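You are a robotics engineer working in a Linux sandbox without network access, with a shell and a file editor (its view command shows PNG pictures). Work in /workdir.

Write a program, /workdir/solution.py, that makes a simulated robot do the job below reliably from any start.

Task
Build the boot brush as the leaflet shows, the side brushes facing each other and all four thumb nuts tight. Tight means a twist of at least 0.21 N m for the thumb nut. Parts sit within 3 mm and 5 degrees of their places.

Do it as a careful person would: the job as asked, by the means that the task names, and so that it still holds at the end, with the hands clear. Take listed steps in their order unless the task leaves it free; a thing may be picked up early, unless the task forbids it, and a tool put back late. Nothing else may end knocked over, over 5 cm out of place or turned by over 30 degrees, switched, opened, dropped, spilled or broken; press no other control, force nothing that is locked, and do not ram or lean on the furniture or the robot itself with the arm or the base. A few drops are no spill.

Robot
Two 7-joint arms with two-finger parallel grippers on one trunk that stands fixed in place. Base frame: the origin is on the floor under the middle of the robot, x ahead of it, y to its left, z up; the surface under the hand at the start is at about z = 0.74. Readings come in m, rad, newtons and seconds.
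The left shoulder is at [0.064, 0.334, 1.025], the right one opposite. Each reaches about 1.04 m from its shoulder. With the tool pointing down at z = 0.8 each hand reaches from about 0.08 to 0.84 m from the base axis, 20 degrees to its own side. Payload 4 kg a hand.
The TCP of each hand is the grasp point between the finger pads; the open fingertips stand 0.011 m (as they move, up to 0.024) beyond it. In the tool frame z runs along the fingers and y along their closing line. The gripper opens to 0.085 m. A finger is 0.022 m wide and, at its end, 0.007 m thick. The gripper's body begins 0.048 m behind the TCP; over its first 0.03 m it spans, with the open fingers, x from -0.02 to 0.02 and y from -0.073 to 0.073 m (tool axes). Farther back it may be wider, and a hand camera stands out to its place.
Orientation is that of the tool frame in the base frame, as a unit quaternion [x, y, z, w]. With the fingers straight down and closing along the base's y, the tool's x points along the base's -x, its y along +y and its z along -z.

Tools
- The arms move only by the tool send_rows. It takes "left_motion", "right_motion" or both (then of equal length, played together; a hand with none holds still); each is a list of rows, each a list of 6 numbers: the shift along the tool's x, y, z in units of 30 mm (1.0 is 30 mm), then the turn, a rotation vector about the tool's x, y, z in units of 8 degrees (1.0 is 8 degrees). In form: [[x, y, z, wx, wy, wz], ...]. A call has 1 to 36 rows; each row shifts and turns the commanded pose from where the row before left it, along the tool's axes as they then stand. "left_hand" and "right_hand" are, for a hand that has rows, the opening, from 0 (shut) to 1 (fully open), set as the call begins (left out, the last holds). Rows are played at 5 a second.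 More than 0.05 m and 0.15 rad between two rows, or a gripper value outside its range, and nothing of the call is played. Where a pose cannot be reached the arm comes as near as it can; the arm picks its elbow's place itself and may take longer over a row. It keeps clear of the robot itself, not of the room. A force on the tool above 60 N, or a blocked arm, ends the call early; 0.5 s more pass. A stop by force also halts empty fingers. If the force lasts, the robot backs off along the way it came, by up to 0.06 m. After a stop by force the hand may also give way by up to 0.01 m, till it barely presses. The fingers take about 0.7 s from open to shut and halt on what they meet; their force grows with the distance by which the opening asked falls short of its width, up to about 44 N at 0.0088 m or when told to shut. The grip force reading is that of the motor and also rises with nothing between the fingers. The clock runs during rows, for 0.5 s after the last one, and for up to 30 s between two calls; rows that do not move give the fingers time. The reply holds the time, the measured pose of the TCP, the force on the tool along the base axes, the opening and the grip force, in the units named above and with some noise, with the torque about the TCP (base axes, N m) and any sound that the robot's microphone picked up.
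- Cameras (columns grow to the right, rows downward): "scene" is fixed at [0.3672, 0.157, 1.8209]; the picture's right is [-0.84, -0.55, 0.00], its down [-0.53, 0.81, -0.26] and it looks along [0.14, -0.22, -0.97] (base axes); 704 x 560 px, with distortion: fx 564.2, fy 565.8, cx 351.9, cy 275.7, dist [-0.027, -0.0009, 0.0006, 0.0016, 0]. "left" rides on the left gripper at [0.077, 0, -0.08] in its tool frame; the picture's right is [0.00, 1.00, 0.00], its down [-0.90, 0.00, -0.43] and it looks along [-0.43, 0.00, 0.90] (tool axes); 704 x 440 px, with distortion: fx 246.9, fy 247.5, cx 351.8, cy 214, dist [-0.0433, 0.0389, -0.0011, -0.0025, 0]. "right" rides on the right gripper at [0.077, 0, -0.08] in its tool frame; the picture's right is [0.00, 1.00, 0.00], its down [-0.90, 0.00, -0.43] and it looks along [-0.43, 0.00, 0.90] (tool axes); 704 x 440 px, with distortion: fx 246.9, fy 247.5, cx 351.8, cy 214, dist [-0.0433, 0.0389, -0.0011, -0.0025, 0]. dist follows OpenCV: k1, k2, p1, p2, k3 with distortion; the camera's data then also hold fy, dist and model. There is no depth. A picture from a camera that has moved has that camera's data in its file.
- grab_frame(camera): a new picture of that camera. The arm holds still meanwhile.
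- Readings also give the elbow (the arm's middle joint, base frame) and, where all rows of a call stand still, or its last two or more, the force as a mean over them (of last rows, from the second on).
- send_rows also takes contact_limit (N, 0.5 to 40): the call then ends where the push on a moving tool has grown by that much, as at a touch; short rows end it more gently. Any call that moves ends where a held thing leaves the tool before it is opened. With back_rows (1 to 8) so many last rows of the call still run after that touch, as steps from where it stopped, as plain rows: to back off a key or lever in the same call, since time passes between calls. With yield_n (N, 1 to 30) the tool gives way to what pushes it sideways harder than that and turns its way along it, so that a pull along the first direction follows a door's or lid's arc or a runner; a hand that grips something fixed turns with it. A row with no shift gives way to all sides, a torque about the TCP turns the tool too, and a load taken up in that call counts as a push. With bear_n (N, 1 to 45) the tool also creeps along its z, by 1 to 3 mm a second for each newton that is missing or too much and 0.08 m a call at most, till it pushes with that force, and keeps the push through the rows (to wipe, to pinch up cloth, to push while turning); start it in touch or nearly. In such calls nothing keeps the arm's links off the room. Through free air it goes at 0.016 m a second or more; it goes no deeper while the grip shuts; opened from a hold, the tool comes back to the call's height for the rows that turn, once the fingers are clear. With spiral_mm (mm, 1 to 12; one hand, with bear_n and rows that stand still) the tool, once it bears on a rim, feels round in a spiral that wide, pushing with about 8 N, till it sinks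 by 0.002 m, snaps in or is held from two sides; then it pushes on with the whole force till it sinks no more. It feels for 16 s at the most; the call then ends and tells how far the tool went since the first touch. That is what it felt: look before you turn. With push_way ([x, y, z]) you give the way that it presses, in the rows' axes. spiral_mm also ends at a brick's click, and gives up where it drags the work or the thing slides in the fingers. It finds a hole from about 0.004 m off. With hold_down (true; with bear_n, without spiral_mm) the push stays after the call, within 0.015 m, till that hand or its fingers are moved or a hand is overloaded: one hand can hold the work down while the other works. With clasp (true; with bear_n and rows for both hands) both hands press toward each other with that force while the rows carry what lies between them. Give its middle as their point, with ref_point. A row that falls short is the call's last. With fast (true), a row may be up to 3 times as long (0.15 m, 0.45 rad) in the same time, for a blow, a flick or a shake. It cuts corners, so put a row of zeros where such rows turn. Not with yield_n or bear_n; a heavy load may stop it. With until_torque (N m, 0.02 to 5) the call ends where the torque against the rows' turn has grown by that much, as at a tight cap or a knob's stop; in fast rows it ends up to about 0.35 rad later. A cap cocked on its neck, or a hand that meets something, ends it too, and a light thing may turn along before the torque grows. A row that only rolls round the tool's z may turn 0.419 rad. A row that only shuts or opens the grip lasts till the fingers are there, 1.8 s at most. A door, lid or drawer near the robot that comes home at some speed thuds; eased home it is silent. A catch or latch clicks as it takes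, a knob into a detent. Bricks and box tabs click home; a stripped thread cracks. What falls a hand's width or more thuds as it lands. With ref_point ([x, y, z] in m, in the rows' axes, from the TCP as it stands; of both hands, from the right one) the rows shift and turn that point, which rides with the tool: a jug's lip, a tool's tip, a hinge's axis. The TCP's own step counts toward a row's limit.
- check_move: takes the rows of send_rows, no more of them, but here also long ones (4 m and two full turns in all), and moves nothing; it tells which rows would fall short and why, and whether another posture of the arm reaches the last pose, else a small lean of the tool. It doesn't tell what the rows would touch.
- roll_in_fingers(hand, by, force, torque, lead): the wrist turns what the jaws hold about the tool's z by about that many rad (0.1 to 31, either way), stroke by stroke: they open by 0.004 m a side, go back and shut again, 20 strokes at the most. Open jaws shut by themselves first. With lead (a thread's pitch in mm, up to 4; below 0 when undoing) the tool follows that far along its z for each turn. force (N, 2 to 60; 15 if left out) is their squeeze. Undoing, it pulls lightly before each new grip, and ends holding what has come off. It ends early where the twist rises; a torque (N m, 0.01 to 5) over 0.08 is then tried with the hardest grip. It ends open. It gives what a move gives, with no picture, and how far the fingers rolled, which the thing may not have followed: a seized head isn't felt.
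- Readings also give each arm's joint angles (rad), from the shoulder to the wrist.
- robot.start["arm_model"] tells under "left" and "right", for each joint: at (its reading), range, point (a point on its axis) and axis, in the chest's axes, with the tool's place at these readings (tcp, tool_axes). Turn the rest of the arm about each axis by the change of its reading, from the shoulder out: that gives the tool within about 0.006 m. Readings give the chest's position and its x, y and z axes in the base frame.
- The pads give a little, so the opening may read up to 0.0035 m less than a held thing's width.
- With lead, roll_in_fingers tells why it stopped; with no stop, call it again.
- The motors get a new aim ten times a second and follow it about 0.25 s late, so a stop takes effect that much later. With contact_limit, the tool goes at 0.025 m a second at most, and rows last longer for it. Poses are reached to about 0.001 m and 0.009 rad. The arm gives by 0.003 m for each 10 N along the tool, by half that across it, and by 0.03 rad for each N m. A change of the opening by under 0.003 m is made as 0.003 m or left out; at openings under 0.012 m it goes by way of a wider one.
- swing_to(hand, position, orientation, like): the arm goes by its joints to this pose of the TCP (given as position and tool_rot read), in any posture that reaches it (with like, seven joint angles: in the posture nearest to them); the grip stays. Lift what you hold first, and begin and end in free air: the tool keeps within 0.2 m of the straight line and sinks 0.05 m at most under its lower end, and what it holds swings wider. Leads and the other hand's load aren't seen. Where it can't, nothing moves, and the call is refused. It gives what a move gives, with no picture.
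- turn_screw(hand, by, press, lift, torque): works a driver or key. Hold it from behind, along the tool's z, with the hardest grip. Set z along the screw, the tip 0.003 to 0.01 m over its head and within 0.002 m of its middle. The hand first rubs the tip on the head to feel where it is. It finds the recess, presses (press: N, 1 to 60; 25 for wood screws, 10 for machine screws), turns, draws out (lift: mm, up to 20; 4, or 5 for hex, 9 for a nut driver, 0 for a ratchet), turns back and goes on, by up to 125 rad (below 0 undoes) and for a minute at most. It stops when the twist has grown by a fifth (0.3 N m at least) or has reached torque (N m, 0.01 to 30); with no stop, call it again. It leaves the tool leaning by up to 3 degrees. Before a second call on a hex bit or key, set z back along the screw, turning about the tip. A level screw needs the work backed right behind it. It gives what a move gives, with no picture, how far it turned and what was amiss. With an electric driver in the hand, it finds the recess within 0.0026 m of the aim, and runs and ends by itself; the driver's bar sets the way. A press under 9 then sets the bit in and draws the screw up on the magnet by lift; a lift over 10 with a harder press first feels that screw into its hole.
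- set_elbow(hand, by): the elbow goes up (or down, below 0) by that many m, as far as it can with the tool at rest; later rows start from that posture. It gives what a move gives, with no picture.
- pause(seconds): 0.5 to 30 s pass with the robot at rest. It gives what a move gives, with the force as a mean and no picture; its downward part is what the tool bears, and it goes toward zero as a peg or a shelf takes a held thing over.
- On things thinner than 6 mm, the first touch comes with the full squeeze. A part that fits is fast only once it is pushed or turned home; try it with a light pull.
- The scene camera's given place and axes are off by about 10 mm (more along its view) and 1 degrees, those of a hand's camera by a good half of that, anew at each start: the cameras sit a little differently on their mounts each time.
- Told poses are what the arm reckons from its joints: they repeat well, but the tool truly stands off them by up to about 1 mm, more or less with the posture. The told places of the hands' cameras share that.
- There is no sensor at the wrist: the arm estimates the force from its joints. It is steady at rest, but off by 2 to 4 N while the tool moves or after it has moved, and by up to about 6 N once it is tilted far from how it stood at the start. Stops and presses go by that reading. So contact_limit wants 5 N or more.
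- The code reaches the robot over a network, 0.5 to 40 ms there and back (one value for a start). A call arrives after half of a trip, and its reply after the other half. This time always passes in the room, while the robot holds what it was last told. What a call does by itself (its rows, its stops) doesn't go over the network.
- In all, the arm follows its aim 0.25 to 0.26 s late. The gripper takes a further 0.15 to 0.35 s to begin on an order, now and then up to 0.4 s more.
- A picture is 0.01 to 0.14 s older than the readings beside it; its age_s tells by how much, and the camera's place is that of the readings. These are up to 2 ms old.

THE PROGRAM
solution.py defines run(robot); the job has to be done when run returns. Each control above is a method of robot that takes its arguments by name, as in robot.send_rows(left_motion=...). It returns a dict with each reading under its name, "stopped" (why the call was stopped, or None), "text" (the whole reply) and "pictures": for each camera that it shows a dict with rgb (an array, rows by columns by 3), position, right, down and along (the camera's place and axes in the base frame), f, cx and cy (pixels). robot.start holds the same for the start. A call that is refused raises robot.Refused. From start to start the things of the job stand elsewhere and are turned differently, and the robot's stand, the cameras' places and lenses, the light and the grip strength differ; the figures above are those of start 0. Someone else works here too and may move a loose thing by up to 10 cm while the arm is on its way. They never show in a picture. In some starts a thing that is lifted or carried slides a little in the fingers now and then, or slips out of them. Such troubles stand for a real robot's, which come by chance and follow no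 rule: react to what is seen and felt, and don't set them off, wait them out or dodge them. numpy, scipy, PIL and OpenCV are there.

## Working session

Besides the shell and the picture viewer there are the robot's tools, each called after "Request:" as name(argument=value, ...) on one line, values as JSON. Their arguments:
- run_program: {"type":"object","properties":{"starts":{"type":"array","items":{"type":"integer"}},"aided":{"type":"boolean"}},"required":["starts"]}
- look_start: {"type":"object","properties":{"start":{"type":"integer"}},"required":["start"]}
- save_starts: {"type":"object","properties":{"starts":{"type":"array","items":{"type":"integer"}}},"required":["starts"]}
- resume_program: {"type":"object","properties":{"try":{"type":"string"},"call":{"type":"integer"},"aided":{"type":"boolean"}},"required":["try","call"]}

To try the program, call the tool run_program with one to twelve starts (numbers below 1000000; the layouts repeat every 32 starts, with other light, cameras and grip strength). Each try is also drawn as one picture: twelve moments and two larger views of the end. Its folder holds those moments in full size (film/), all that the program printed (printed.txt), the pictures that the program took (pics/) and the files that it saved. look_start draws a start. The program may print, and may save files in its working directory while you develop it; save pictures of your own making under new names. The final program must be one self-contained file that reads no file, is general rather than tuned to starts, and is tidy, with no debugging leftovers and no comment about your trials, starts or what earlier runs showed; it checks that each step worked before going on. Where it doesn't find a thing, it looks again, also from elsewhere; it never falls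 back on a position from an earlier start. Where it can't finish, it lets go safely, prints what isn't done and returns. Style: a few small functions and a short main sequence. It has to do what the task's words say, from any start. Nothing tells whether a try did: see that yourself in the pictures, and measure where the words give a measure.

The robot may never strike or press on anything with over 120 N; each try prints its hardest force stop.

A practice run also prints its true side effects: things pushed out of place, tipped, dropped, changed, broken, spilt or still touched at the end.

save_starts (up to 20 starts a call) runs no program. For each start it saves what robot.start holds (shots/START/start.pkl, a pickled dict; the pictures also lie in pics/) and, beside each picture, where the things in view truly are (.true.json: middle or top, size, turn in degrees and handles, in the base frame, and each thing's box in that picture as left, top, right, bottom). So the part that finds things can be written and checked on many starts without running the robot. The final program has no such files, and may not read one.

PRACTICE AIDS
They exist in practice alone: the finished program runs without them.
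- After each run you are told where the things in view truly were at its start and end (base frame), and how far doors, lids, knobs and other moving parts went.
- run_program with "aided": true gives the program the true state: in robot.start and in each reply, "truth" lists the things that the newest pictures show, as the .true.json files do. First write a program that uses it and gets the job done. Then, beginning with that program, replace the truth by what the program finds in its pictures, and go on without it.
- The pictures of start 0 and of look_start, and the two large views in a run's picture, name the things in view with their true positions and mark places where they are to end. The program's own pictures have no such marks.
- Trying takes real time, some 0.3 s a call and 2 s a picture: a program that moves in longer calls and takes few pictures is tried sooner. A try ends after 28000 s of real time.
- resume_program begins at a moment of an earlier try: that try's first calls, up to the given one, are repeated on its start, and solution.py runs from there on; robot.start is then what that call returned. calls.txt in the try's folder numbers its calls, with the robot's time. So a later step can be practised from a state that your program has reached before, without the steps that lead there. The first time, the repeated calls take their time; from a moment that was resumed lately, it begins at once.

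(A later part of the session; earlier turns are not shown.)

```bash
cd /workdir; cat dev/src/25_maps.py dev/src/30_vision.py
```

```text
# ---------------------------------------------------------------- maps of the table

CELL = 2 * MM
GRID = (700, 900)
GRID_CORNER = np.array([0, -0.9])


def cells(points):
    index = np.clip(((points[..., :2] - GRID_CORNER) / CELL).astype(np.int32), 0, np.subtract(GRID, 1))
    return index[..., 0], index[..., 1]


def heights_of(things):
    """A map of how high these things stand."""
    heights = np.full(GRID, TABLE, np.float32)
    shapes = [apply(thing.pose, solid.corners) for thing in things for solid in thing.kind.solids]
    for corners in sorted(shapes, key=lambda corners: corners[:, 2].max()):
        cv2.fillConvexPoly(heights, cv2.convexHull(np.stack(cells(corners)[::-1], 1).astype(np.int32)), corners[:, 2].max())
    return heights


def widened(heights, margin):
    size = 1 + 2 * round(margin / CELL)
    return cv2.dilate(heights, cv2.getStructuringElement(cv2.MORPH_ELLIPSE, (size, size)))


def opened(mask, margin):
    """The mask without what is narrower than twice the margin."""
    return widened(1 - widened((~mask).astype(np.uint8), margin), margin) > 0


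# ---------------------------------------------------------------- vision

CAMERA = pose((0.077, 0, -0.08), (0, -25.5 * DEG, 0)) @ spin(np.pi / 2)
ON_TABLE = np.array([10 * MM, 10 * MM, 0, 0, 0, 10 * DEG])
STEPS = np.diag([6 * MM] * 3 + [8 * DEG] * 3)


def agreement_table():
    """How well each seen colour (column) speaks for a shape's colour (row)."""
    table = np.full((HOLE + 1, HOLE + 1), -1.0)
    np.fill_diagonal(table, 1)
    for drawn, seen, value in [(BLACK, WOOD, 0.5), (BLACK, WHITE, 0), (BLACK, BLUE, -0.4), (BLACK, RUST, 0),
                               (RUST, WOOD, 0.2), (RUST, BLACK, 0.5), (RUST, BLUE, -0.4), (RUST, WHITE, 0),
                               (WOOD, WHITE, 0.2), (WOOD, RUST, 0), (WOOD, BLACK, -0.3), (WOOD, BRASS, -0.3),
                               (GREEN, BLACK, 0.3), (GREEN, WHITE, 0), (BRASS, BLACK, 0), (BRASS, WOOD, 0.6), (BRASS, WHITE, 0.4), (BRASS, GREEN, 0),
                               (BRASS, RUST, 0), (WHITE, WOOD, -0.3), (STEEL, WHITE, 1), (STEEL, BLUE, -0.2)]:
        table[drawn, seen] = value
    table[HOLE] = 0.5
    table[HOLE, [BLUE, GREEN]] = 0
    table[:, UNSEEN] = table[UNSEEN] = 0
    return table


AGREEMENT = agreement_table()


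def colours_of(rgb):
    """Names each pixel's colour. The blue table is the reference for light and colour cast; beyond it, all is UNSEEN."""
    logs = np.log(cv2.GaussianBlur(rgb.astype(np.float32), (0, 0), 0.7) + 8)
    red, green, blue = logs.transpose(2, 0, 1)
    tones = np.dstack([red - blue, green - (red + blue) / 2, logs.mean(2)])
    lit = tones[tones[..., 2] > np.percentile(tones[..., 2], 45)]
    table = np.median(lit[lit[:, 0] < np.percentile(lit[:, 0], 4) + 0.1], axis=0)
    warm, greenish, light = (tones - table).transpose(2, 0, 1)
    rules = [((light < -1.35) & (warm < 1), BLACK),
             ((warm > 0.4) & (greenish > 0.06 + 0.08 * warm) & (warm + light / 4 > 0.4), BRASS),
             ((warm < 0.5) & (greenish > 0.05) & (light < 0), GREEN),
             (warm < 0.15, BLUE), ((light < -0.95) & (warm < 0.9), BLACK),
             (warm + 2 * np.maximum(greenish, 0) < 0.48, WHITE), (warm < 1, WOOD)]
    colours = np.select(*zip(*rules), RUST).astype(np.uint8)
    return colours * outline_of(cv2.erode(np.isin(colours, (BLUE, GREEN)).astype(np.uint8), np.ones((9, 9))), 9)


def outline_of(mask, pen=1):
    """The mask's convex hull, filled."""
    hull = np.zeros(mask.shape, np.uint8)
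    if mask.any():
        cv2.fillConvexPoly(hull, cv2.convexHull(cv2.findNonZero(mask.astype(np.uint8))), 1)
    return cv2.dilate(hull, np.ones((pen, pen)))


class View:
    """A hand camera's picture, with the tool's pose as it was taken."""

    def __init__(self, hand, picture):
        self.hand, self.rgb = hand, picture["rgb"].astype(np.float32)
        self.focal = np.array([picture["f"], picture["fy"]])
        self.centre = np.array([picture["cx"], picture["cy"]])
        self.lens = np.array(picture["dist"], float)
        axes = Rotation.from_matrix(np.c_[picture["right"], picture["down"], picture["along"]])
        self.tool = pose(hand.pose[:3, 3], axes.as_rotvec()) @ pose(turn=-turn_of(CAMERA))
        self.colours = colours_of(picture["rgb"])
        self.fingers = fingers(hand.width)

    @property
    def camera(self):
        return self.tool @ self.hand.mount

    @property
    def load(self):
        return carried(self.tool, [self.hand.load] if self.hand.load else [])

    def distort(self, flat):
        k1, k2, p1, p2, k3 = self.lens
        x, y = flat.T
        r = np.minimum(x * x + y * y, 2.5)
        gain = 1 + r * (k1 + r * (k2 + r * k3))
        return np.c_[x * gain + 2 * p1 * x * y + p2 * (r + 2 * x * x), y * gain + 2 * p2 * x * y + p1 * (r + 2 * y * y)]

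    def pixels(self, local):
        """The pixels of points that are given in the camera's frame."""
        flat = np.clip(local[:, :2] / np.maximum(local[:, 2:], 5 * MM), -8, 8)
        return self.distort(flat) * self.focal + self.centre

    def project(self, points):
        return self.pixels(apply(inv(self.camera), points))

    def on_level(self, pixels, z):
        """Where the rays of these pixels meet the height z."""
        seen = (np.asarray(pixels, float) - self.centre) / self.focal
        flat = seen.copy()
        for _ in range(15):
            flat += 0.7 * (seen - self.distort(flat))
        rays = np.c_[flat, np.ones(len(flat))] @ self.camera[:3, :3].T
        eye = self.camera[:3, 3]
        return eye + rays * ((z - eye[2]) / np.minimum(rays[:, 2:], -0.05))

    def draw(self, solids, frame):
        """The solids' colours as the camera would see them, and the window of the picture that they lie in."""
        local = apply(inv(self.camera) @ frame, np.concatenate([solid.corners for solid in solids]))
        pixels, ranges = self.pixels(local), norm(local, axis=1)
        limits = self.colours.shape[::-1]
        low = np.clip(pixels.min(0) - 6, 0, np.subtract(limits, 1)).astype(int)
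        high = np.clip(pixels.max(0) + 7, low + 1, limits).astype(int)
        drawing = np.zeros((high - low)[::-1], np.uint8)
        ends = np.cumsum([len(solid.corners) for solid in solids])
        spans = [(slice(end - len(solid.corners), end), solid.colour) for end, solid in zip(ends, solids) if solid.colour]
        for span, colour in sorted(spans, key=lambda item: -ranges[item[0]].max()):
            cv2.fillConvexPoly(drawing, cv2.convexHull(((pixels[span] - low) * 16).astype(np.int32)), colour, shift=4)
        return drawing, (slice(low[1], high[1]), slice(low[0], high[0]))

    def without(self, things=(), margin=2):
        """The picture's colours, with the fingers and these things made UNSEEN."""
        cover = np.zeros_like(self.colours)
        for solids, frame in [(self.fingers, self.tool)] + [(thing.kind.solids, thing.pose) for thing in things]:
            drawing, window = self.draw(solids, frame)
            cover[window] |= drawing
        return np.where(cv2.dilate(cover, np.ones((2 * margin + 1,) * 2, np.uint8)) > 0, UNSEEN, self.colours)


def climb(score, frame, steps, pivot, rounds):
    """Moves the frame, by ever smaller multiples of the steps, to where the score is highest. Gives both."""
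    best, offset = score(frame), np.zeros(6)
    for scale in 0.5 ** np.arange(rounds):
        for _ in range(6):
            before = best
            for step, sign in product(steps, (scale, -scale)):
                value = score(nudged(frame, offset + sign * step, pivot))
                if value > best:
                    best, offset = value, offset + sign * step
            if best == before:
                break
    return nudged(frame, offset, pivot), best


def match_colours(view, colours, kind, frame, steps, pivot, rounds=4):
    """Moves the shape to where its colours agree best with the picture."""
    def score(trial):
        drawing, window = view.draw(kind.solids, trial)
        return AGREEMENT[drawing, colours[window]].sum() * norm(apply(trial, kind.middle) - view.camera[:3, 3]) ** 1.5

    return climb(score, frame, steps, pivot, rounds)


def likeness(view, colours, kind, frame):
    """The shape's agreement with the picture (up to 1), the share of it that is seen, and the share of ground round it."""
    drawing, window = view.draw(kind.solids, frame)
    seen = colours[window]
    inside = (drawing > 0) & (seen != UNSEEN)
    near, far = (cv2.dilate(drawing, np.ones((size, size), np.uint8)) > 0 for size in (5, 11))
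    ring = seen[far & ~near & (seen != UNSEEN)]
    whole = cv2.contourArea(cv2.convexHull(view.project(apply(frame, kind.corners)).astype(np.float32)))
    return (AGREEMENT[drawing, seen].sum() / max(inside.sum(), 1), inside.sum() / max(whole, 1),
            np.isin(ring, (BLUE, GREEN)).sum() / max(len(ring), 1))


def edges_in_sight(view, kind, frame, others):
    """The samples of the shape's edges that show in the picture, their pixels and their outward directions there."""
    eye = apply(inv(frame), view.camera[:3, 3])
    edges = kind.edges
    facing = [((eye - edges[:, :3]) * edges[:, k:k + 3]).sum(1) > 0 for k in (6, 9)]
    shows = (facing[0] != facing[1]) | (facing[0] & (edges[:, 13] > 0))
    edges = edges[np.where(np.isin(edges[:, 12], (HOLE, UNSEEN)), facing[1], shows)]
    for solids, place in [(kind.solids, frame), (view.fingers, view.tool)] + [(o.kind.solids, o.pose) for o in others]:
        into = inv(place) @ frame
        for solid in solids:
            if solid.colour not in (HOLE, UNSEEN) and len(edges):
                edges = edges[~solid.hides(apply(into, edges[:, :3]), apply(into, eye))]
    pixels = view.project(apply(frame, edges[:, :3]))
    along = unit(view.project(apply(frame, edges[:, :3] + 0.2 * MM * edges[:, 3:6])) - pixels)
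    inside = ((pixels > 8) & (pixels < np.subtract(view.colours.shape[::-1], 9))).all(1)
    return edges[inside], pixels[inside], (along[:, ::-1] * (1, -1))[inside]


def seek_edges(view, pixels, normals, reach):
    """How far off, along its normal, the picture's edge lies from each pixel, and how clear that edge is."""
    offsets = np.arange(-reach - 2, reach + 2.01, 0.25)
    profile = 0
    for aside in (-0.8, 0, 0.8):
        spots = (pixels + aside * normals[:, ::-1] * (1, -1))[:, None] + offsets[:, None] * normals[:, None]
        profile = profile + cv2.remap(view.rgb, spots.astype(np.float32), None, cv2.INTER_CUBIC) / 3
    slope, offsets = norm(profile[:, 4:] - profile[:, :-4], axis=2), offsets[2:-2]
    peaks = (slope >= np.roll(slope, 1, 1)) & (slope >= np.roll(slope, -1, 1)) & (abs(offsets) <= reach)
    merit = np.where(peaks, np.sqrt(slope) * np.exp(-0.7 * (offsets / reach) ** 2), 0)
    best = merit.argmax(1)
    strength = np.where(merit.max(1) > 0, slope[np.arange(len(best)), best], 0)
    weights = np.maximum(slope - 0.7 * strength[:, None], 0) * (abs(offsets - offsets[best, None]) <= 1.25)
    return weights @ offsets / np.maximum(weights.sum(1), 1e-9), np.clip((strength - 3) / 12, 0, 1)


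def edge_pairs(view, kind, frame, others, reach):
    """Points on the shape's edges, the pixels where they are found, the normals there, and weights."""
    edges, pixels, normals = edges_in_sight(view, kind, frame, others)
    offsets, weights = seek_edges(view, pixels, normals, reach) if len(edges) else (np.zeros(0), np.zeros(0))
    return edges[:, :3], pixels + offsets[:, None] * normals, normals, weights


def solve(misses, weights, guess, spread, tolerance):
    """Robust least squares over the pixel misses; the spread says how far each unknown may be from zero."""
    free = np.flatnonzero(spread)
    for _ in range(4):
        miss = misses(guess)
        slopes = np.array([(misses(guess + 1e-5 * np.eye(len(guess))[k]) - miss) / 1e-5 for k in free])
        trust = weights / (1 + (miss / tolerance) ** 2) ** 2
        prior = 1 / spread[free] ** 2
        guess = guess.copy()
        guess[free] -= np.linalg.solve((slopes * trust) @ slopes.T + np.diag(prior),
                                       (slopes * trust) @ miss + prior * guess[free])
    return guess


def edge_misses(views, pairs, frame):
    """By how many pixels the shape's edges, in this pose, miss those that were found."""
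    return np.concatenate([((view.project(apply(frame, points)) - found) * normals).sum(1)
                           for view, (points, found, normals, _) in zip(views, pairs)])


def fit_edges(views, kind, frame, spread, pivot=None, others=(), reaches=(4, 2.5, 1.5)):
    """Fits the shape's edges to the pictures. Gives its pose and the share of its edges that are found in place."""
    pivot = pose(frame[:3, 3]) if pivot is None else pivot
    step = np.zeros(6)

    def misses(trial):
        return edge_misses(views, pairs, nudged(frame, trial, pivot))

    for reach in reaches:
        pairs = [edge_pairs(view, kind, nudged(frame, step, pivot), others, reach) for view in views]
        weights = np.concatenate([pair[3] for pair in pairs])
        if len(weights) < 8:
            return frame, 0.0
        step = solve(misses, weights, step, spread, 0.6 * reach)
    return nudged(frame, step, pivot), np.mean((abs(misses(step)) < 0.8) & (weights > 0.2))


def best_shift(view, kind, frame, shifts, others=()):
    """The shape's pose after that one of the shifts which lays most of its edges on the picture's, best on the ground's."""
    edges, _, normals = edges_in_sight(view, kind, frame, others)
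    ground = np.isin(view.colours, (BLUE, GREEN)).astype(np.float32)

    def cover(shift):
        local = apply(inv(view.camera) @ pose(shift) @ frame, edges[:, :3])
        pixels = view.pixels(local)
        offsets, clarity = seek_edges(view, pixels, normals, 1.5)
        sides = cv2.remap(ground, np.float32([pixels - 3 * normals, pixels + 3 * normals]), None, cv2.INTER_LINEAR)
        return ((clarity * np.exp(-offsets ** 2) + 0.5 * abs(sides[0] - sides[1]) - 0.5) / local[:, 2]).sum()

    return pose(max(shifts, key=cover)) @ frame if len(edges) else frame


def bar_slide(view, frame):
    """How far the mud bar, seen edge on, lies along itself from this pose: where the bright strip on its edge ends."""
    end = np.sign(view.tool[:3, 0] @ frame[:3, 0]) * 68 * MM
    shifts = np.sign(end) * np.arange(-13, 12, 0.2) * MM
    spots = [view.project(apply(frame, [(end + shift, y * MM, 54 * MM) for shift in shifts])) for y in (-0.6, -0.3, 0, 0.3, 0.6)]
    strip = np.median(cv2.remap(view.rgb, np.float32(spots), None, cv2.INTER_LINEAR), axis=0)
    change = norm(strip[4:] - strip[:-4], axis=1)
    return shifts[3 + np.argmax(change > 0.4 * change.max())]


def table_steps(kind):
    return STEPS[[0, 1, 5] if kind.period else [0, 1]]


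def blobs(view, colours, kind, z):
    """The middles, at height z, of the patches that may be of this kind: by its own colour first, then by like ones."""
    metres = (view.camera[2, 3] - z) / view.focal[0]
    gap = np.ones((1 + 2 * int(3 * MM / metres),) * 2, np.uint8)
    found = []
    for least in (1, 0.4):
        mask = cv2.morphologyEx((AGREEMENT[kind.colour, colours] >= least).astype(np.uint8), cv2.MORPH_CLOSE, gap)
        for outline in cv2.findContours(cv2.morphologyEx(mask, cv2.MORPH_OPEN, gap), cv2.RETR_EXTERNAL, cv2.CHAIN_APPROX_SIMPLE)[0]:
            moments = cv2.moments(view.on_level(outline[:, 0], z)[:, None, :2].astype(np.float32))
            if 0.2 < moments["m00"] / np.prod(kind.size[:2]) < 12:
                middle = np.array([moments["m10"], moments["m01"]]) / moments["m00"]
                if all(norm(middle - other) > 8 * MM for other in found):
                    found.append(middle)
    return found


def match_any(view, colours, kind, frames):
    """The best match of the shape's colours, starting from each of these poses on the table."""
    def matched(frame, rounds):
        return match_colours(view, colours, kind, frame, table_steps(kind), pose(apply(frame, kind.middle)), rounds)

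    best = sorted((matched(frame, 1) for frame in frames), key=lambda trial: -trial[1])[:2]
    return max((matched(frame, 4) for frame, _ in best), key=lambda trial: trial[1])[0]


def all_headings(kind):
    return np.arange(0, kind.period or 0.1, 20 * DEG)


@dataclass
class Sighting:
    pose: np.ndarray
    edges: float    # the share of its edges that are found in place
    colour: float
    seen: float
    ground: float

    @property
    def sure(self):
        return min(self.edges, self.seen) > 0.5 and self.colour > 0.3 and self.edges + self.colour + self.ground > 2.05


def sight(view, kind, middle, headings, others):
    """The best fit of a thing that rests on the table near this place."""
    colours, sightings = view.without(others), []
    for roll in kind.rolls:
        frame = match_any(view, colours, kind, [kind.resting(middle, angle, roll) for angle in headings])
        frame, edges = fit_edges([view], kind, frame, ON_TABLE * (1, 1, 1, 1, 1, kind.period > 0), others=others)
        sightings.append(Sighting(frame, edges, *likeness(view, colours, kind, frame)))
    return max(sightings, key=lambda sighting: sighting.edges + sighting.colour)


def fit_base(view, colours, middle, lift, fitted):
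    """The best fit of the base plate near this place and this far over the table. Its pins and posts tell which way it lies."""
    rough = match_any(view, colours, BASE, [raised(BASE.resting(middle, angle), lift) for angle in all_headings(BASE)])
    pivot = pose(apply(rough, BASE.middle))
    loose = np.array([10 * MM, 10 * MM, 6 * MM, 0.7 * DEG, 0.7 * DEG, 5 * DEG])
    fits = []
    for angle, steps in product(np.arange(4) * np.pi / 2, (STEPS[[0, 1, 5]], STEPS[[0, 1, 2, 5]])):
        frame = match_colours(view, colours, BASE, pivot @ spin(angle) @ inv(pivot) @ rough, steps, pivot)[0]
        fits.append(fit_edges([view], BASE, frame, loose, others=carried(frame, fitted), reaches=(6, 4, 2.5, 1.5)))
    return max(fits, key=lambda fit: fit[1])


def find_base(view, fitted=()):
    """The base plate's pose in one picture, or None. To a camera that is not calibrated it may seem too high or too low."""
    colours = view.without(view.load, margin=12)
    best, most = None, 0.65
    for lift in np.array([0, 12, -12, 24, -24]) * MM:
        for middle in blobs(view, colours, BASE, TABLE + PLATE * MM + lift):
            frame, edges = fit_base(view, colours, middle, lift, fitted)
            if edges > most:
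                best, most = frame, edges
        if most > 0.75:
            break
    return best


def fit_mount(views, bases):
    """The camera's true place on the hand, the base's pose and the miss in pixels, from a first fit in each view."""
    base = levelled(bases[0], TABLE)
    spread = np.r_[[8 * MM] * 3, [0.7 * DEG] * 3, 30 * MM, 30 * MM, 0, 0, 0, 5 * DEG]
    step, told = np.zeros(12), views[0].hand.mount

    def misses(trial):
        mount, frame = told @ pose(trial[:3], trial[3:6]), base @ pose(trial[6:9], trial[9:])
        return np.concatenate([((view.pixels(apply(inv(view.tool @ mount) @ frame, points)) - found) * normals).sum(1)
                               for view, (points, found, normals, _) in zip(views, pairs)])

    pairs = [edge_pairs(view, BASE, frame, (), 1.5) for view, frame in zip(views, bases)]
    for tolerance in (30, 5, 1.5, 1):
        step = solve(misses, np.concatenate([pair[3] for pair in pairs]), step, spread, tolerance)
    return told @ pose(step[:3], step[3:6]), base @ pose(step[6:9], step[9:]), np.median(abs(misses(step)))
```

```bash
cd /workdir; cat dev/src/35_strays.py dev/src/40_arm.py
```

```text
# ---------------------------------------------------------------- parts that have fallen

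TUMBLE = np.diag([6 * MM] * 3 + [12 * DEG] * 3)
ASKEW = np.array([2 * MM] * 3 + [4 * DEG] * 3)


class Trace:
    """What a picture shows on the table beyond the things that are known."""

    def __init__(self, view, things, table):
        pixels = np.stack(np.meshgrid(*(np.arange(1.5, size, 4) for size in view.colours.shape[::-1])), -1)
        on_table = table[cells(view.on_level(pixels.reshape(-1, 2), TABLE))].reshape(pixels.shape[:2])
        self.view, self.colours = view, cv2.medianBlur(view.without(), 3) * on_table.repeat(4, 0).repeat(4, 1)
        expected = np.full_like(self.colours, BLUE)
        for thing in sorted(things, key=lambda thing: (thing.kind is not BASE, thing.middle[2])):
            drawing, window = view.draw(thing.kind.solids, thing.pose)
            expected[window] = np.where(drawing > 0, drawing, expected[window])
        self.rival = np.max([np.where(cv2.dilate(np.uint8(expected == colour), np.ones((5, 5))), AGREEMENT[colour, self.colours], -1)
                             for colour in np.unique(expected)], axis=0).astype(np.float32)
        self.least = np.where(np.isin(expected, (BLUE, GREEN)), -2, -0.3).astype(np.float32)

    def gains(self, drawing, window=...):
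        """By how much the drawn colours explain each pixel better than the known things do."""
        return np.maximum(AGREEMENT[drawing, self.colours[window]] - self.rival[window], self.least[window]) * (drawing > 0)

    def gain(self, kind, frame):
        """The same for a whole shape, as an area. The faces of a standing mud bar only mirror the table, so they are left out."""
        solids = kind.solids[1:] if kind is BAR and abs(frame[2, 1]) < 0.35 else kind.solids
        scale = norm(apply(frame, kind.middle) - self.view.camera[:3, 3]) / self.view.focal[0]
        return self.gains(*self.view.draw(solids, frame)).sum() * scale ** 2


def likely_places(traces, kind):
    """Points over the table where the pictures agree on something unknown with this kind's colours, the likeliest first."""
    axes = np.arange(0.3, 1.05, 6 * MM), np.arange(-0.8, 0.8, 6 * MM), TABLE + np.arange(6, 112, 8) * MM
    points = np.stack(np.meshgrid(*axes, indexing="ij"), -1)
    votes = np.zeros(points.shape[:3])
    for trace in traces:
        signs = np.max([trace.gains(colour) for colour in {solid.colour for solid in kind.solids} - {HOLE, UNSEEN}], axis=0)
        pixels = trace.view.project(points.reshape(-1, 3)).astype(np.float32).reshape(len(points), -1, 2)
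        votes += cv2.remap(cv2.morphologyEx(signs, cv2.MORPH_OPEN, np.ones((3, 3))), pixels, None, cv2.INTER_LINEAR).reshape(votes.shape)
    votes = np.maximum(votes - 2.5, 0) ** 2
    while votes.any():
        peak = points[np.unravel_index(gaussian_filter(votes, 1.5).argmax(), votes.shape)]
        weights = votes * (norm(points - peak, axis=-1) < 0.8 * norm(kind.size))
        yield (weights[..., None] * points).sum((0, 1, 2)) / weights.sum()
        votes -= weights


def attitudes(kind):
    """The shape, with what shows of it at the origin, turned all the ways in which it may have come to lie."""
    def turned(middle, *angles):
        return [pose(turn=turn) @ pose(-middle) for turn in Rotation.from_euler("ZYX", list(product(*angles)), degrees=True).as_rotvec()]

    if not kind.period:
        return turned(kind.middle, range(0, 360, 30), [0], range(0, 181, 30))
    standing = turned(kind.corners[-4:].mean(0), range(0, 180, 3), range(-24, 25, 8), [0]) if kind is BAR else []
    return standing + turned(kind.middle, range(0, 180, 20), (-35, 0, 35, 90), range(0, 360, 30))


def distinct(kind, frames, count):
    """The first so many of the poses that are turned unlike each other."""
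    picked = []
    for frame in frames:
        if len(picked) < count and not any(kind.coincides(frame, other, 1, 28 * DEG) for other in picked):
            picked.append(frame)
    return picked


def right_side_up(kind, frame):
    return kind.turned_over(frame) if kind.reversible and frame[2, 2] < 0 else frame


def level_y(kind, frame):
    """The pose, turned to have its y level if the shape is round."""
    return frame if kind.period else frame @ spin(np.arctan2(frame[2, 1], frame[2, 0]))


def laid_flat(kind, frame):
    """The nearest pose in which the shape lies flat on the table."""
    axis = max(level_y(kind, frame)[:3, :3].T, key=lambda axis: abs(axis[2]))
    tilt = Rotation.align_vectors([(0, 0, np.sign(axis[2]))], [axis])[0].as_rotvec()
    frame = nudged(frame, np.r_[0, 0, 0, tilt], pose(apply(frame, kind.middle)))
    return raised(frame, -Thing(kind, frame).foot)


def tidied(kind, frame):
    """The pose with the right side up, and laid flat if it all but lies so."""
    frame = level_y(kind, right_side_up(kind, frame))
    flat = laid_flat(kind, frame)
    return flat if kind.coincides(frame, flat, 3.5 * MM, 8 * DEG) else frame


def rough_fits(traces, kind, place, others):
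    """A few unlike poses near this place in which the shape explains the pictures, borne by the table or by the other things."""
    ceiling = widened(heights_of(others), 4 * MM)
    floor = -widened(-ceiling, 18 * MM)
    steps = TUMBLE[:6 if kind.period else 5]

    def settled(frame):
        points = apply(frame, kind.skin)
        lift = np.clip(0, *((heights[cells(points)] - points[:, 2]).max() for heights in (floor, ceiling)))
        return right_side_up(kind, raised(frame, lift))

    def score(frame):
        frame = settled(frame)
        return sum(trace.gain(kind, frame) for trace in traces)

    frames = [settled(pose(place) @ frame) for frame in attitudes(kind)]
    for count, scale, rounds in ((10, 1, 2), (4, 0.5, 3)):
        frames = [settled(climb(score, frame, scale * steps, frame @ pose(kind.middle), rounds)[0])
                  for frame in distinct(kind, sorted(frames, key=score, reverse=True), count)]
    return frames


def fine_fits(traces, kind, frames, others):
    """The poses after edge fits, each with the share of its edges that are found, their number less half the rest, and its gain."""
    views, spread = [trace.view for trace in traces], ASKEW * (1, 1, 1, 1, 1, kind.period > 0)
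    for frame, reach in product(frames, (3, 7)):
        frame, edges = fit_edges(views, kind, frame, spread, frame @ pose(kind.middle), others, (reach, reach, 3, 2, 1.5))
        count = sum(len(edges_in_sight(view, kind, frame, others)[0]) for view in views)
        yield frame, edges, count * (1.5 * edges - 0.5), sum(trace.gain(kind, frame) for trace in traces)


def locate(traces, kind, hints, others):
    """The pose of a part that may lie anyhow, or None. The hints are poses that are worth trying as well."""
    fits, places = list(fine_fits(traces, kind, hints, others)), likely_places(traces, kind)
    for _ in range(3):
        for place in islice(places, 1):
            fits += fine_fits(traces, kind, rough_fits(traces, kind, place, others), others)
        if kind is NUT:
            fits += fine_fits(traces, kind, [kind.turned_over(max(fits, key=lambda fit: fit[2])[0])], others)
        frames, edges, support, gains = map(np.array, zip(*fits))
        fair = (edges > 0.5) & (gains > max(0.5 * gains.max(), 0)) & [Thing(kind, frame).foot > -2.5 * MM for frame in frames]
        if fair.any():
            return tidied(kind, frames[np.where(fair, 0.5 * support / support[fair].max() + edges + gains / gains.max(), 0).argmax()])
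    return None
# ---------------------------------------------------------------- arms

UPPER_ARM, FOREARM, WRIST_TO_TCP = 0.4208, 0.3144, 0.3095
REACH = 0.727
FULL_OPENING = 0.085
CARRY_LEVEL = TABLE + 116 * MM
PICK_GAP, PLACE_GAP = 8 * MM, 4 * MM
STILL = [0.0] * 6


def leaning(tools):
    """How far tools stand off the downward direction."""
    return np.arccos(np.clip(-tools[..., 2, 2], -1, 1))


def lean_of(tool):
    """The rotation vector that leans a tool from straight down to how it stands."""
    return unit(np.cross((0, 0, -1), tool[:3, 2])) * leaning(tool)


def yaw_of(tool):
    return heading(pose(turn=-lean_of(tool)) @ tool @ DOWN)


def tool_at(position, yaw, lean=(0, 0, 0)):
    return pose(position, lean) @ spin(yaw) @ DOWN


class Hand:
    """One arm with its gripper and its camera."""

    def __init__(self, robot, side):
        self.robot, self.side, self.reading = robot, side, robot.start
        self.sign = 1 if side == "left" else -1
        point = robot.start["arm_model"][side]["point"]
        self.shoulder = np.add(robot.start["chest position"], (*point[0][:2], point[1][2]))
        self.mount = CAMERA
        self.load = None                                # the part that it holds, with its pose in the tool's frame
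        self.lost = None                                # the part that it let slip, where it was held last
        self.skyline = np.full(GRID, CARRY_LEVEL)       # the heights at which it passes over everything

    def read(self, name):
        return np.array(self.reading[f"{self.side}_{name}"])

    @property
    def pose(self):
        return pose(self.read("position"), Rotation.from_quat(self.read("tool_rot")).as_rotvec())

    @property
    def width(self):
        return float(self.read("width"))

    def posture(self, tools):
        """For tool poses, with the elbow up: the wrist's distance from the shoulder, its bend and its roll."""
        along, across = tools[..., :3, 2], tools[..., :3, 0]
        wrist = tools[..., :3, 3] - WRIST_TO_TCP * along - self.shoulder
        distance, outward = norm(wrist, axis=-1, keepdims=True), unit(wrist)
        upward = unit((0, 0, 1) - outward * outward[..., 2:])
        cosine = np.clip((distance ** 2 + FOREARM ** 2 - UPPER_ARM ** 2) / (2 * distance * FOREARM), -1, 1)
        forearm = outward * cosine - upward * np.sqrt(1 - cosine ** 2)
        roll = np.arctan2((forearm * np.cross(along, across)).sum(-1), (forearm * across).sum(-1))
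        return distance[..., 0], np.arccos(np.clip((forearm * along).sum(-1), -1, 1)), -self.sign * roll

    def reaches(self, tools):
        """Which of these tool poses the arm takes with room left in its joints."""
        distance, bend, roll = self.posture(tools)
        ahead = tools[..., 0, 3] - WRIST_TO_TCP * tools[..., 0, 2]
        return ((0.32 < distance) & (distance < REACH) & (ahead > 0.27) & (0.4 < bend) & (bend < 1.85)
                & (-2.4 < roll) & (roll < 2.9) & (self.sign * tools[..., 1, 3] > -0.3))

    def strain(self, tools):
        """A small cost for tool poses near the ends of the arm's reach and of the wrist's roll."""
        distance, _, roll = self.posture(tools)
        return 8 * np.maximum(distance - 0.69, 0) + 0.02 * (roll - 0.3) ** 2

    def within_reach(self, tool):
        """The tool pose, drawn in toward the shoulder on its level if it is too far."""
        wrist = tool[:3, 3] - WRIST_TO_TCP * tool[:3, 2] - self.shoulder
        excess = norm(wrist[:2]) - np.sqrt(max(REACH ** 2 - wrist[2] ** 2, 0.01))
        return pose((*(-max(excess, 0) * unit(wrist[:2])), 0)) @ tool

    def rolled(self, tool, roll):
        """The tool pose, turned about its own z to this angle of the last joint."""
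        return tool @ spin(self.sign * (roll - self.posture(tool)[2]))

    def send(self, rows, width=None, **options):
        """Plays the rows and tells why they were stopped, if they were."""
        if width is not None:
            options[f"{self.side}_hand"] = float(np.clip(width / FULL_OPENING, 0, 1))
        for first in range(0, len(rows), 36):
            self.reading = self.robot.send_rows(**{f"{self.side}_motion": rows[first:first + 36]}, **options)
            if self.reading["stopped"]:
                break
        stopped = self.reading["stopped"]
        if self.load and stopped:
            self.reading = self.robot.pause(seconds=0.8)
        if self.load and self.width < 2 * MM:
            self.lost, self.load = carried(self.pose, [self.load])[0], None
            raise Setback(f"the {self.lost.kind.name} slipped out of the fingers")
        return stopped

    def rows(self, waypoints, stride=40 * MM):
        """Rows that lead in straight lines from where the tool is through the waypoints."""
        rows, here = [], self.pose
        for target in waypoints:
            shift, turn = target[:3, 3] - here[:3, 3], turn_of(inv(here) @ target)
            count = int(max(1, np.ceil(norm(shift) / stride), np.ceil(norm(turn) / 0.14)))
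            for _ in range(count):
                local = here[:3, :3].T @ shift / count
                rows.append([*map(float, local / (30 * MM)), *map(float, turn / count / (8 * DEG))])
                here = here @ pose(local, turn / count)
        return rows

    def move(self, *waypoints, stride=40 * MM, width=None, **options):
        return self.send(self.rows(waypoints, stride) + [STILL], width, **options)

    def grip(self, width):
        self.send([STILL] * 5, width)

    def headroom(self, tool):
        """How far the tool has to rise from this pose for the hand and its load to pass over everything."""
        points = hand_points(self.width if self.load else 0)
        if self.load:
            points = np.r_[points, apply(self.load.pose, self.load.kind.corners)]
        points = apply(tool, points)
        return max((self.skyline[cells(points)] - points[:, 2]).max(), 0)

    def aloft(self, tool):
        return self.within_reach(raised(tool, self.headroom(tool)))

    def route(self, target):
        """Waypoints to the target: up, across with the wrist rolling the way that it can, and down."""
        ends = [self.aloft(self.pose), self.aloft(target)]
        wrists = [tool[:3, 3] - WRIST_TO_TCP * tool[:3, 2] for tool in ends]
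        bearings = [np.arctan2(*(wrist - self.shoulder)[1::-1]) for wrist in wrists]
        expected = bearings[1] - bearings[0] - self.sign * (self.posture(ends[1])[2] - self.read("joint angles")[6])
        turn = expected + wrap(yaw_of(ends[1]) - yaw_of(ends[0]) - expected)
        leans = [lean_of(tool) for tool in ends]
        count = int(1 + max(norm(ends[1][:3, 3] - ends[0][:3, 3]) / (36 * MM), (abs(turn) + norm(leans[1] - leans[0])) / 0.135))
        across = []
        for share in np.arange(1, count) / count:
            tool = tool_at((0, 0, 0), yaw_of(ends[0]) + share * turn, leans[0] + share * (leans[1] - leans[0]))
            tool[:3, 3] = wrists[0] + share * (wrists[1] - wrists[0]) + WRIST_TO_TCP * tool[:3, 2]
            tool[2, 3] = ends[0][2, 3] + share * (ends[1][2, 3] - ends[0][2, 3])
            across.append(self.aloft(tool))
        return [ends[0], *across, ends[1], target]

    def travel(self, target, width=None):
        """Goes to the target through free air."""
        for _ in range(2):
            beside = is_near(raised(self.pose, target[2, 3] - self.pose[2, 3]), target, 8 * MM, 5 * DEG)
            stopped = self.move(*([target] if beside else self.route(target)), stride=(25 if self.load else 40) * MM, width=width)
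            if stopped:
                raise Setback(f"the {self.side} arm was stopped on its way: {stopped}")
            if is_near(self.pose, target, 4 * MM, 2 * DEG):
                return
        raise Setback(f"the {self.side} arm fell short of its goal")

    def rise(self):
        self.move(self.aloft(raised(self.pose, 20 * MM)))

    def park(self):
        """Goes aside, and into the posture with the elbow up that all plans reckon with."""
        berth = self.rolled(tool_at((0.48, self.sign * 0.53, 1.05), 0), 0.3)
        if not is_near(self.pose, berth, 30 * MM, np.pi):
            self.move(*self.route(berth))
        joints = self.read("joint angles")
        if joints[1] < 0.1 or abs(joints[2]) > 1.5 or not is_near(self.pose, berth, 30 * MM, np.pi):
            self.reading = self.robot.swing_to(hand=self.side, position=berth[:3, 3].tolist(),
                                               orientation=Rotation.from_matrix(berth[:3, :3]).as_quat().tolist(),
                                               like=[self.sign * 0.45, 0.45, 0, 1.4, 0, 1.3, 0.3])

    def seize(self, part, width, gap):
        """Shuts the fingers on the part, whose pose is given in the tool's frame, or opens them again if it is not there."""
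        self.grip(0)
        if abs(self.width - width) < 2.5 * MM:
            self.load = part
        else:
            self.grip(max(width, self.width) + 2 * gap)

    def release(self, gap=PLACE_GAP):
        self.load = None
        self.grip(self.width + 2 * gap)

    def look(self):
        return View(self, self.robot.grab_frame(camera=self.side)["pictures"][self.side])
```

```bash
cd /workdir; cat dev/src/50_plan.py dev/src/60_bench.py
```

```text
# ---------------------------------------------------------------- planning

LEANS = np.array([-55, -45, -35, -25, -15, 0, 15, 25, 35, 45, 55]) * DEG
SLEWS = np.array([0, -8, 8, -16, 16]) * DEG
LIFT = 50 * MM
BACK = pose((0, 0, -100 * MM))


class Room:
    """The room that a hand has among the obstacles, which are given as a map of heights."""

    def __init__(self, heights):
        self.maps = [widened(heights, margin * MM) for margin in (2, 6, 12)]

    def tightness(self, tools, points):
        """For each tool pose: 0 with ample room, more the closer the points come to something, infinite if they touch."""
        if len(tools) > 200:
            return np.concatenate([self.tightness(half, points) for half in np.array_split(tools, 2)])
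        placed = points @ tools[:, :3, :3].transpose(0, 2, 1) + tools[:, None, :3, 3]
        index = cells(placed)
        touch, close, near = ((placed[..., 2] < heights[index] + 1.5 * MM).any(1) for heights in self.maps)
        return np.where(touch, np.inf, 0.5 * close + 0.15 * near)


@lru_cache
def upright_grips(kind):
    """The tool's poses, in a part's frame, in which the hand may take it as it stands and fit it, and what each costs."""
    own = widened(heights_of([Thing(kind, pose((0.5, 0, TABLE)))]), 0)
    grips, costs = [], []
    for offset, lean, flip in product(kind.grip_offsets, LEANS, (0, np.pi)):
        height = kind.tip_height * MM + 7 * MM * np.cos(lean) + 11 * MM * abs(np.sin(lean))
        grip = tool_at((offset * MM, np.mean(kind.sides) * MM, height), flip, (0, lean, 0))
        grip = grip @ pose((0, 0, 7 * MM - fingertip(kind.width)))
        points = apply(pose((0.5, 0, TABLE)) @ grip, hand_points(kind.width + 2 * PICK_GAP))
        if (points[:, 2] > own[cells(points)] + MM).all():
            grips.append(grip)
            costs.append(lean ** 2 + 0.3 * abs(lean) + 0.01 * abs(offset))
    return np.array(grips), np.array(costs)


def pads_on(axis, low, high):
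    """Poses of the tool's axes, with their origin 7 mm short of the fingertips, all over a piece that is squeezed along this axis."""
    across, middle = 3 - axis, (low + high) / 2
    for angle, station in product(np.arange(32) * np.pi / 16, np.linspace(low[0] - 3 * MM, high[0] + 3 * MM, 7)):
        frame = pose(turn=((axis - 1) * np.pi / 2, 0, 0)) @ pose(turn=(0, angle, 0))
        flush = (high - middle)[across] - abs(frame[across, [0, 2]]) @ (11 * MM, 7 * MM)
        for aside in [0] + [side * (flush - inset * MM) for side, inset in product((-1, 1), (-4, 0, 3, 9))]:
            yield pose((station, *middle[1:]) + aside * np.eye(3)[across]) @ frame


@lru_cache
def rough_grips(kind, bite):
    """All fair grips on one piece of a part: the tool's poses, their costs, which of them can stand it upright, and the width."""
    axis, (low, high) = bite[0], np.transpose(bite[1:]) * MM
    width = high[axis] - low[axis]
    face = lattice(*(np.where(np.arange(3) == axis, (low + high) / 2, end) for end in (low, high)), 2 * MM)
    ample = np.prod(np.minimum(np.delete(21 * MM / (high - low), axis), 1))
    grips, costs = [], []
    for pad in pads_on(axis, low, high):
        x, _, z = apply(inv(pad), face).T
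        overlap = np.mean((abs(x) < 11 * MM) & (-23 * MM < z) & (z < 5 * MM)) / ample
        x, _, z = apply(inv(pad), kind.skin).T
        if overlap > 0.45 and (z > np.where(abs(x) < 24 * MM, -30 * MM, -50 * MM)).all():
            grips += [pad @ spin(flip) @ pose((0, 0, 7 * MM - fingertip(width))) for flip in (0, np.pi)]
            costs += [2 * max(1 - overlap, 0) + 8 * norm(kind.middle - pad[:3, 3])] * 2
    grips = np.array(grips)
    lowest = (grips[:, 2, :3] @ hand_points(width).T).min(1) + grips[:, 2, 3]
    standing = (axis == 1) & (leaning(grips) < 57 * DEG) & (lowest > kind.corners[:, 2].min() + 2.5 * MM)
    return grips, costs + np.where(standing, leaning(grips) ** 2, 3.5), standing, width


def partner_grips(kind, grip, width):
    """The grips by which the other hand may take a part over from this grip and stand it upright, the best first."""
    def clear(others, points):
        placed = (points @ (inv(grip) @ others)[:, :3, :3].transpose(0, 2, 1) + (inv(grip) @ others)[:, None, :3, 3]).reshape(-1, 3)
        return np.all([solid.gaps(placed).reshape(len(others), -1).min(1) > 3.5 * MM for solid in solids], axis=0)

    solids = fingers(width) + fingers(width + 2 * PICK_GAP) + HAND_BODY
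    grips, costs, standing, _ = rough_grips(kind, kind.bites[0])
    steep = standing & (leaning(grips) < 25 * DEG)
    others = np.array([spin(turn) @ other for other in grips[steep][costs[steep].argsort()]
                       for turn in ([0] if kind.period else [0, np.pi / 2])])
    others = others[clear(others, np.concatenate([solid.corners for solid in fingers(kind.width)]))]
    points = np.r_[hand_points(kind.width), hand_points(kind.width + 2 * PICK_GAP)]
    return (other for other in others[:60] if clear(other[None], points)[0])


def best_tools(hand, tools, points, room, rise, extra=0):
    """From each row of tool poses: the one that suits this hand best, and what it costs."""
    turning = 3 - (tools[..., :3, :3] * hand.pose[:3, :3]).sum((-1, -2))
    costs = np.where(hand.reaches(tools) & hand.reaches(raised(tools, rise)), hand.strain(tools) + extra + 0.02 * turning, np.inf)
    costs[costs < np.inf] += room.tightness(tools[costs < np.inf], points)
    return tools[np.arange(len(tools)), costs.argmin(1)], costs.min(1)


@dataclass
class Plan:
    hand: Hand
    part: Thing
    grip: np.ndarray            # the tool in the part's frame
    pick: np.ndarray            # the tool as it takes the part
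    width: float
    gap: float                  # between each open finger and the part
    cost: float
    goal: np.ndarray = None     # the part on its seat; None if it is only to be stood on the table

    @property
    def hover(self):
        """The tool before it goes down round the part, which it does along the pads' faces."""
        closing = self.pick[:3, 1]
        return pose(LIFT * unit((0, 0, 1) - closing[2] * closing)) @ self.pick


def cheapest(plans):
    return min((plan for plan in plans if plan and plan.cost < np.inf), key=lambda plan: plan.cost, default=None)


def plan_upright(hand, part, room, goal):
    """The best way for this hand to take an upright part, and fit it if there is a goal. The closing fingers may turn it a little."""
    kind, (grips, costs) = part.kind, upright_grips(part.kind)
    slews = SLEWS if kind.period else SLEWS[:1]
    tips = grips @ pose((0, 0, fingertip(kind.width) - 7 * MM))
    slewed = np.array([[nudged(grip, (0, 0, 0, 0, 0, slew), pose(tip[:3, 3])) for slew in slews] for tip, grip in zip(tips, grips)])
    frames = kind.alike(part.pose)
    picks, taking = best_tools(hand, (frames[None, :, None] @ slewed[:, None]).reshape(len(grips), -1, 4, 4),
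                               hand_points(kind.width + 2 * PICK_GAP), room, LIFT, np.tile(6 * abs(slews), len(frames)))
    goals = [None] * len(grips)
    if goal is not None:
        places, placing = best_tools(hand, kind.alike(goal)[None] @ grips[:, None], hand_points(kind.width + 2 * PLACE_GAP), room,
                                     (kind.entry + 11) * MM)
        goals, costs = places @ inv(grips), np.where(leaning(grips) < kind.most_lean * DEG, costs + placing, np.inf)
    return cheapest(Plan(hand, part, grip, pick, kind.width, PICK_GAP, cost, goal)
                    for grip, pick, cost, goal in zip(grips, picks, costs + taking, goals))


def plan_rough(hand, part, room):
    """The best way for this hand to take a part, however it lies, at best so that it or the other hand can stand it upright."""
    kind, options = part.kind, []
    ways_up = [part.pose, kind.turned_over(part.pose)] if kind.reversible else [part.pose]
    for bite, gap in product(kind.bites, (PICK_GAP, PLACE_GAP)):
        grips, costs, standing, width = rough_grips(kind, bite)
        tools = np.concatenate([kind.alike(frame)[:12:2] if bite[0] == 1 else [frame] for frame in ways_up])[None] @ grips[:, None]
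        lean, tilt = leaning(tools), abs(tools[..., 2, 1])
        extra = np.where((lean < 58 * DEG) & (tilt < 0.75), 1 + lean ** 2 + 3 * tilt + 1.5 * (gap < PICK_GAP), np.inf)
        points = np.r_[hand_points(width + 2 * gap), hand_points(width) - (0, 0, 2 * MM)]
        picks, taking = best_tools(hand, tools, points[points[:, 2] > -130 * MM], room, LIFT, extra)
        options += [(Plan(hand, part, grip, pick, width, gap, cost), stands)
                    for grip, pick, cost, stands in zip(grips, picks, costs + taking, standing) if cost < np.inf]
    options.sort(key=lambda option: option[0].cost)
    options = [(plan, stands) for plan, stands in options[:30] + options[30::1 + len(options) // 30]
               if room.tightness(np.array([plan.pick, plan.hover]), hand_points(plan.width + 2 * plan.gap)).max() < np.inf]
    for plan, stands in options:
        if stands or next(partner_grips(kind, plan.grip, plan.width), None) is not None:
            return plan
    return cheapest(replace(plan, cost=plan.cost + 2) for plan, _ in options)


def plan_for(hand, part, room, goal=None):
    """The best way for this hand to take the part to the goal, or, without one, to stand it on the table; None if there is none."""
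    plan = plan_upright(hand, part, room, goal) if part.upright else None
    return plan_rough(hand, part, room) if not plan and goal is None else plan


def plan_meeting(giver, taker):
    """The held part's pose in the air and the taker's grip on it, such that each hand comes from its own side; or None."""
    kind, grip, options = giver.load.kind, inv(giver.load.pose), []
    for rank, other in enumerate(islice(partner_grips(kind, grip, giver.width), 30)):
        across = Rotation.align_vectors([(0, -giver.sign, 0)], [unit(grip[:3, 2] - other[:3, 2])])[0].as_rotvec()
        frames = np.array([pose((x, 0, 0.92), (0, angle, 0)) @ pose(turn=across) @ pose(-kind.middle)
                           for x, angle in product((0.5, 0.6), np.arange(24) * np.pi / 12)])
        costs = 0.02 * rank
        for hand, tools in ((giver, frames @ grip), (taker, frames @ other)):
            costs = costs + np.where(hand.reaches(tools) & hand.reaches(tools @ BACK), hand.strain(tools) + tools[:, 2, 2], np.inf)
        options.append((costs.min(), frames[costs.argmin()], other))
    cost, frame, other = min(options, key=lambda option: option[0], default=(np.inf, None, None))
    return (raised(frame, max(giver.headroom(frame @ grip), taker.headroom(frame @ other))), other) if cost < np.inf else None


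# ---------------------------------------------------------------- the bench

LOOKOUTS = [(0.5, 0.3, 0), (0.7, 0.3, 25), (0.45, 0.05, 0), (0.62, 0.05, 25), (0.42, 0.55, 0), (0.65, 0.55, 25)]
TALL = TABLE + 0.28
BASE_LOOSE = np.array([6 * MM, 6 * MM, 1 * MM, 0.1 * DEG, 0.1 * DEG, 3 * DEG])


class Bench:
    """The two hands, and what is known of the things on the table."""

    def __init__(self, robot):
        self.hands = [Hand(robot, "left"), Hand(robot, "right")]
        self.base = None
        self.fitted = {}                        # by the numbers of their seats: the parts, with their poses in the base's frame
        self.loose = []
        self.strays = []                        # parts that have to be found again, where they were known last
        self.table = np.zeros(GRID, bool)
        self.foreign = np.zeros(GRID, bool)     # where something stands that is no part of the job

    def things(self, but=None):
        return [self.base] + carried(self.base.pose, self.fitted.values()) + [thing for thing in self.loose if thing is not but]

    def heights(self, but=None):
        return np.where(self.foreign, np.float32(TALL), heights_of(self.things(but)))

    def missing(self):
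        """The kinds of which not all are accounted for, the most striking first."""
        known = [thing.kind for thing in self.things() + self.strays + [hand.load for hand in self.hands] if thing]
        return [kind for kind in (SIDE, SOLE, BLOCK if BAR in known else RACK, NUT, SPACER) if known.count(kind) < kind.count]

    def lift_out(self, part):
        """Takes a loose part off the list, and gives it; of the mud bar, its block stays."""
        self.loose.remove(part)
        if part.kind is not RACK:
            return part
        self.loose.append(Thing(BLOCK, part.pose))
        return Thing(BAR, part.pose)

    def other(self, hand):
        return self.hands[hand is self.hands[0]]

    def call(self, hand):
        """Makes room for this hand."""
        if self.base:
            hand.skyline = self.other(hand).skyline = widened(np.maximum(self.heights() + 8 * MM, CARRY_LEVEL), 40 * MM)
        self.other(hand).park()

    def views_from(self, lookouts):
        for hand in self.hands:
            self.call(hand)
            for x, y, lean in lookouts:
                hand.travel(tool_at((x, hand.sign * y, 1.03), np.pi, (0, -lean * DEG, 0)), FULL_OPENING)
                yield hand.look()

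    def views_round(self, place, height, rolls=(2.5, 1, -0.5, -2)):
        """Pictures of a place from all sides, by the hand that is nearer."""
        hand = min(self.hands, key=lambda hand: norm(hand.shoulder[:2] - place[:2]))
        self.call(hand)
        above = hand.within_reach(tool_at((max(place[0], 0.42), place[1], TABLE + height), 0))
        for roll in rolls:
            hand.travel(hand.aloft(hand.rolled(above, roll) @ pose((30 * MM, 0, 0))), FULL_OPENING)
            yield hand.look()

    def survey(self):
        """Finds the base, calibrates both cameras on it and then finds everything else."""
        views, self.loose = [], []
        self.hands[0].park()
        for lookouts in (LOOKOUTS[:2], LOOKOUTS[2:4], LOOKOUTS[4:]):
            views += self.views_from(lookouts)
            if any(map(self.place_base, views)):
                break
        else:
            raise Setback("the base is nowhere to be seen")
        for hand in self.hands[::-1]:
            views += self.calibrate(hand)
        for kind, view in product(self.missing(), views):
            self.discover(view, kind)
        self.map_table(views)
        self.search()
        return True

    def place_base(self, view, guess=None):
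        """Finds the base in this picture: near the guess if there is one, else anywhere. Tells whether it is there."""
        frame, edges = None, 0
        if guess is not None:
            others = carried(guess, self.fitted.values()) + self.loose + view.load
            frame, edges = fit_edges([view], BASE, guess, BASE_LOOSE, others=others, reaches=(9, 6, 4, 2.5, 1.5))
        if edges < 0.65:
            frame = find_base(view, self.fitted.values())
        if frame is not None:
            self.base = Thing(BASE, levelled(frame, TABLE))
        return frame is not None

    def calibrate(self, hand):
        """Finds where the camera truly sits on the hand, from pictures of the base with the wrist rolled round."""
        self.call(hand)
        above = hand.within_reach(tool_at((*self.base.middle[:2], TABLE + 0.17), 0))
        aside = hand.within_reach(pose((-0.03, hand.sign * 0.12, 0.03)) @ above)
        views = []
        for tool, roll in [(aside, 2.5), (above, 2.5), (above, 1), (above, -0.5), (above, -2), (aside, -2)]:
            hand.travel(hand.rolled(tool, roll))
            views.append(hand.look())
        found = [(view, frame) for view, frame in zip(views, map(find_base, views)) if frame is not None]
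        mount, frame, miss = fit_mount(*zip(*found)) if len(found) > 3 else (None, None, np.inf)
        if miss > 0.5:
            raise Setback(f"the {hand.side} camera could not be calibrated")
        hand.mount, self.base.pose = mount, frame
        return views

    def map_table(self, views):
        """Marks the bare table. What hides it from all sides and is no part of the job counts as tall."""
        places = np.c_[np.indices(GRID).reshape(2, -1).T * CELL + GRID_CORNER, np.full(np.prod(GRID), TABLE)]
        bare = opened(np.any([cv2.remap(view.without(), view.project(places).reshape(*GRID, 2).astype(np.float32), None,
                                        cv2.INTER_NEAREST) == BLUE for view in views], axis=0), 10 * MM)
        known = widened(heights_of(self.things()), 15 * MM) > TABLE + MM
        self.table = ~opened(~bare & ~known, 40 * MM)
        self.foreign = opened((outline_of(bare) > 0) & ~bare & ~known, 25 * MM)

    def discover(self, view, kind):
        """Adds the upright things of this kind that the picture shows and that are not known yet."""
        for _ in range(kind.count):
            others = self.things() + view.load
            middles = blobs(view, view.without(others), kind, TABLE + kind.middle[2]) if kind in self.missing() else []
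            sightings = (sight(view, kind, middle, all_headings(kind), others) for middle in middles
                         if norm(middle - view.camera[:2, 3]) < 0.4)
            found = next((sighting for sighting in sightings if sighting.sure), None)
            if not found:
                return
            self.loose.append(Thing(kind, found.pose))
            self.foreign &= widened(heights_of(self.loose[-1:]), 30 * MM) < TABLE + MM

    def observe(self, view):
        """Brings the things that stand on the table up to date with a picture."""
        for thing in [thing for thing in self.loose if thing.upright and thing.kind is not BAR]:
            others = self.things(but=thing) + view.load
            colour, seen, ground = likeness(view, view.without(others), thing.kind, thing.pose)
            if seen > 0.5 and norm(thing.middle[:2] - view.camera[:2, 3]) < 0.3:
                sighting = sight(view, thing.kind, thing.middle, [heading(thing.pose)], others)
                if sighting.sure:
                    thing.pose = sighting.pose
                elif colour < 0.35:
                    self.loose.remove(thing)
        for kind in self.missing():
            self.discover(view, kind)

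    def traces(self, views):
        table = widened(np.uint8(self.foreign | ~self.table), 10 * MM) == 0
        return [Trace(view, self.things(), table) for view in views]

    def track_down(self, stray, place):
        """Looks round this place for a part that may lie anyhow, even on a seat. Tells whether it is found."""
        kind, views = stray.kind, list(self.views_round(place, 0.15 + 0.25 * stray.kind.size[0]))
        any(self.place_base(view, self.base.pose) for view in views)
        seats = {number: self.base.pose @ seat for number, (wanted, seat) in enumerate(SEATS)
                 if wanted is kind and number not in self.fitted and all(earlier in self.fitted for earlier in range(number)
                                                                         if SEATS[earlier][0] is not kind)}
        frame = locate(self.traces(views), kind, [stray.pose, *seats.values()], self.things())
        if frame is None:
            return False
        self.strays.remove(stray)
        for number, seat in seats.items():
            if kind.coincides(frame, seat, 2.5 * MM, 4 * DEG):
                self.fitted[number] = Thing(*SEATS[number])
                return True
        self.loose.append(Thing(kind, frame))
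        return True

    def search(self):
        """Looks from one place after another till everything is accounted for."""
        for stray in list(self.strays):
            self.track_down(stray, stray.middle)
        views = []
        for lookouts in (LOOKOUTS[:2], LOOKOUTS[2:4], LOOKOUTS[4:]):
            unseen = self.views_from(lookouts)
            while (self.missing() or self.strays) and (view := next(unseen, None)):
                self.observe(view)
                views.append(view)
        self.strays += [Thing(kind, np.eye(4)) for kind in self.missing() if kind not in (RACK, BLOCK)]
        for stray in list(self.strays):
            any(self.track_down(stray, place) for place in islice(likely_places(self.traces(views), stray.kind), 2))

    def free_places(self, kind):
        """Places on the table where a part has room all round, those near both shoulders first."""
        free = self.table & (self.heights() < TABLE + MM)
        room = cv2.distanceTransform(free.astype(np.uint8), cv2.DIST_L2, 5) * CELL - norm(kind.size[:2]) / 2
        places = np.array(list(product(np.arange(0.36, 0.8, 0.02), np.arange(-0.6, 0.61, 0.02))))
        room = room[cells(places)]
        costs = norm(places - (0.4, 0), axis=1) - 4 * np.minimum(room, 40 * MM)
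        return [places[k] for k in np.argsort(costs) if room[k] > 10 * MM]
```

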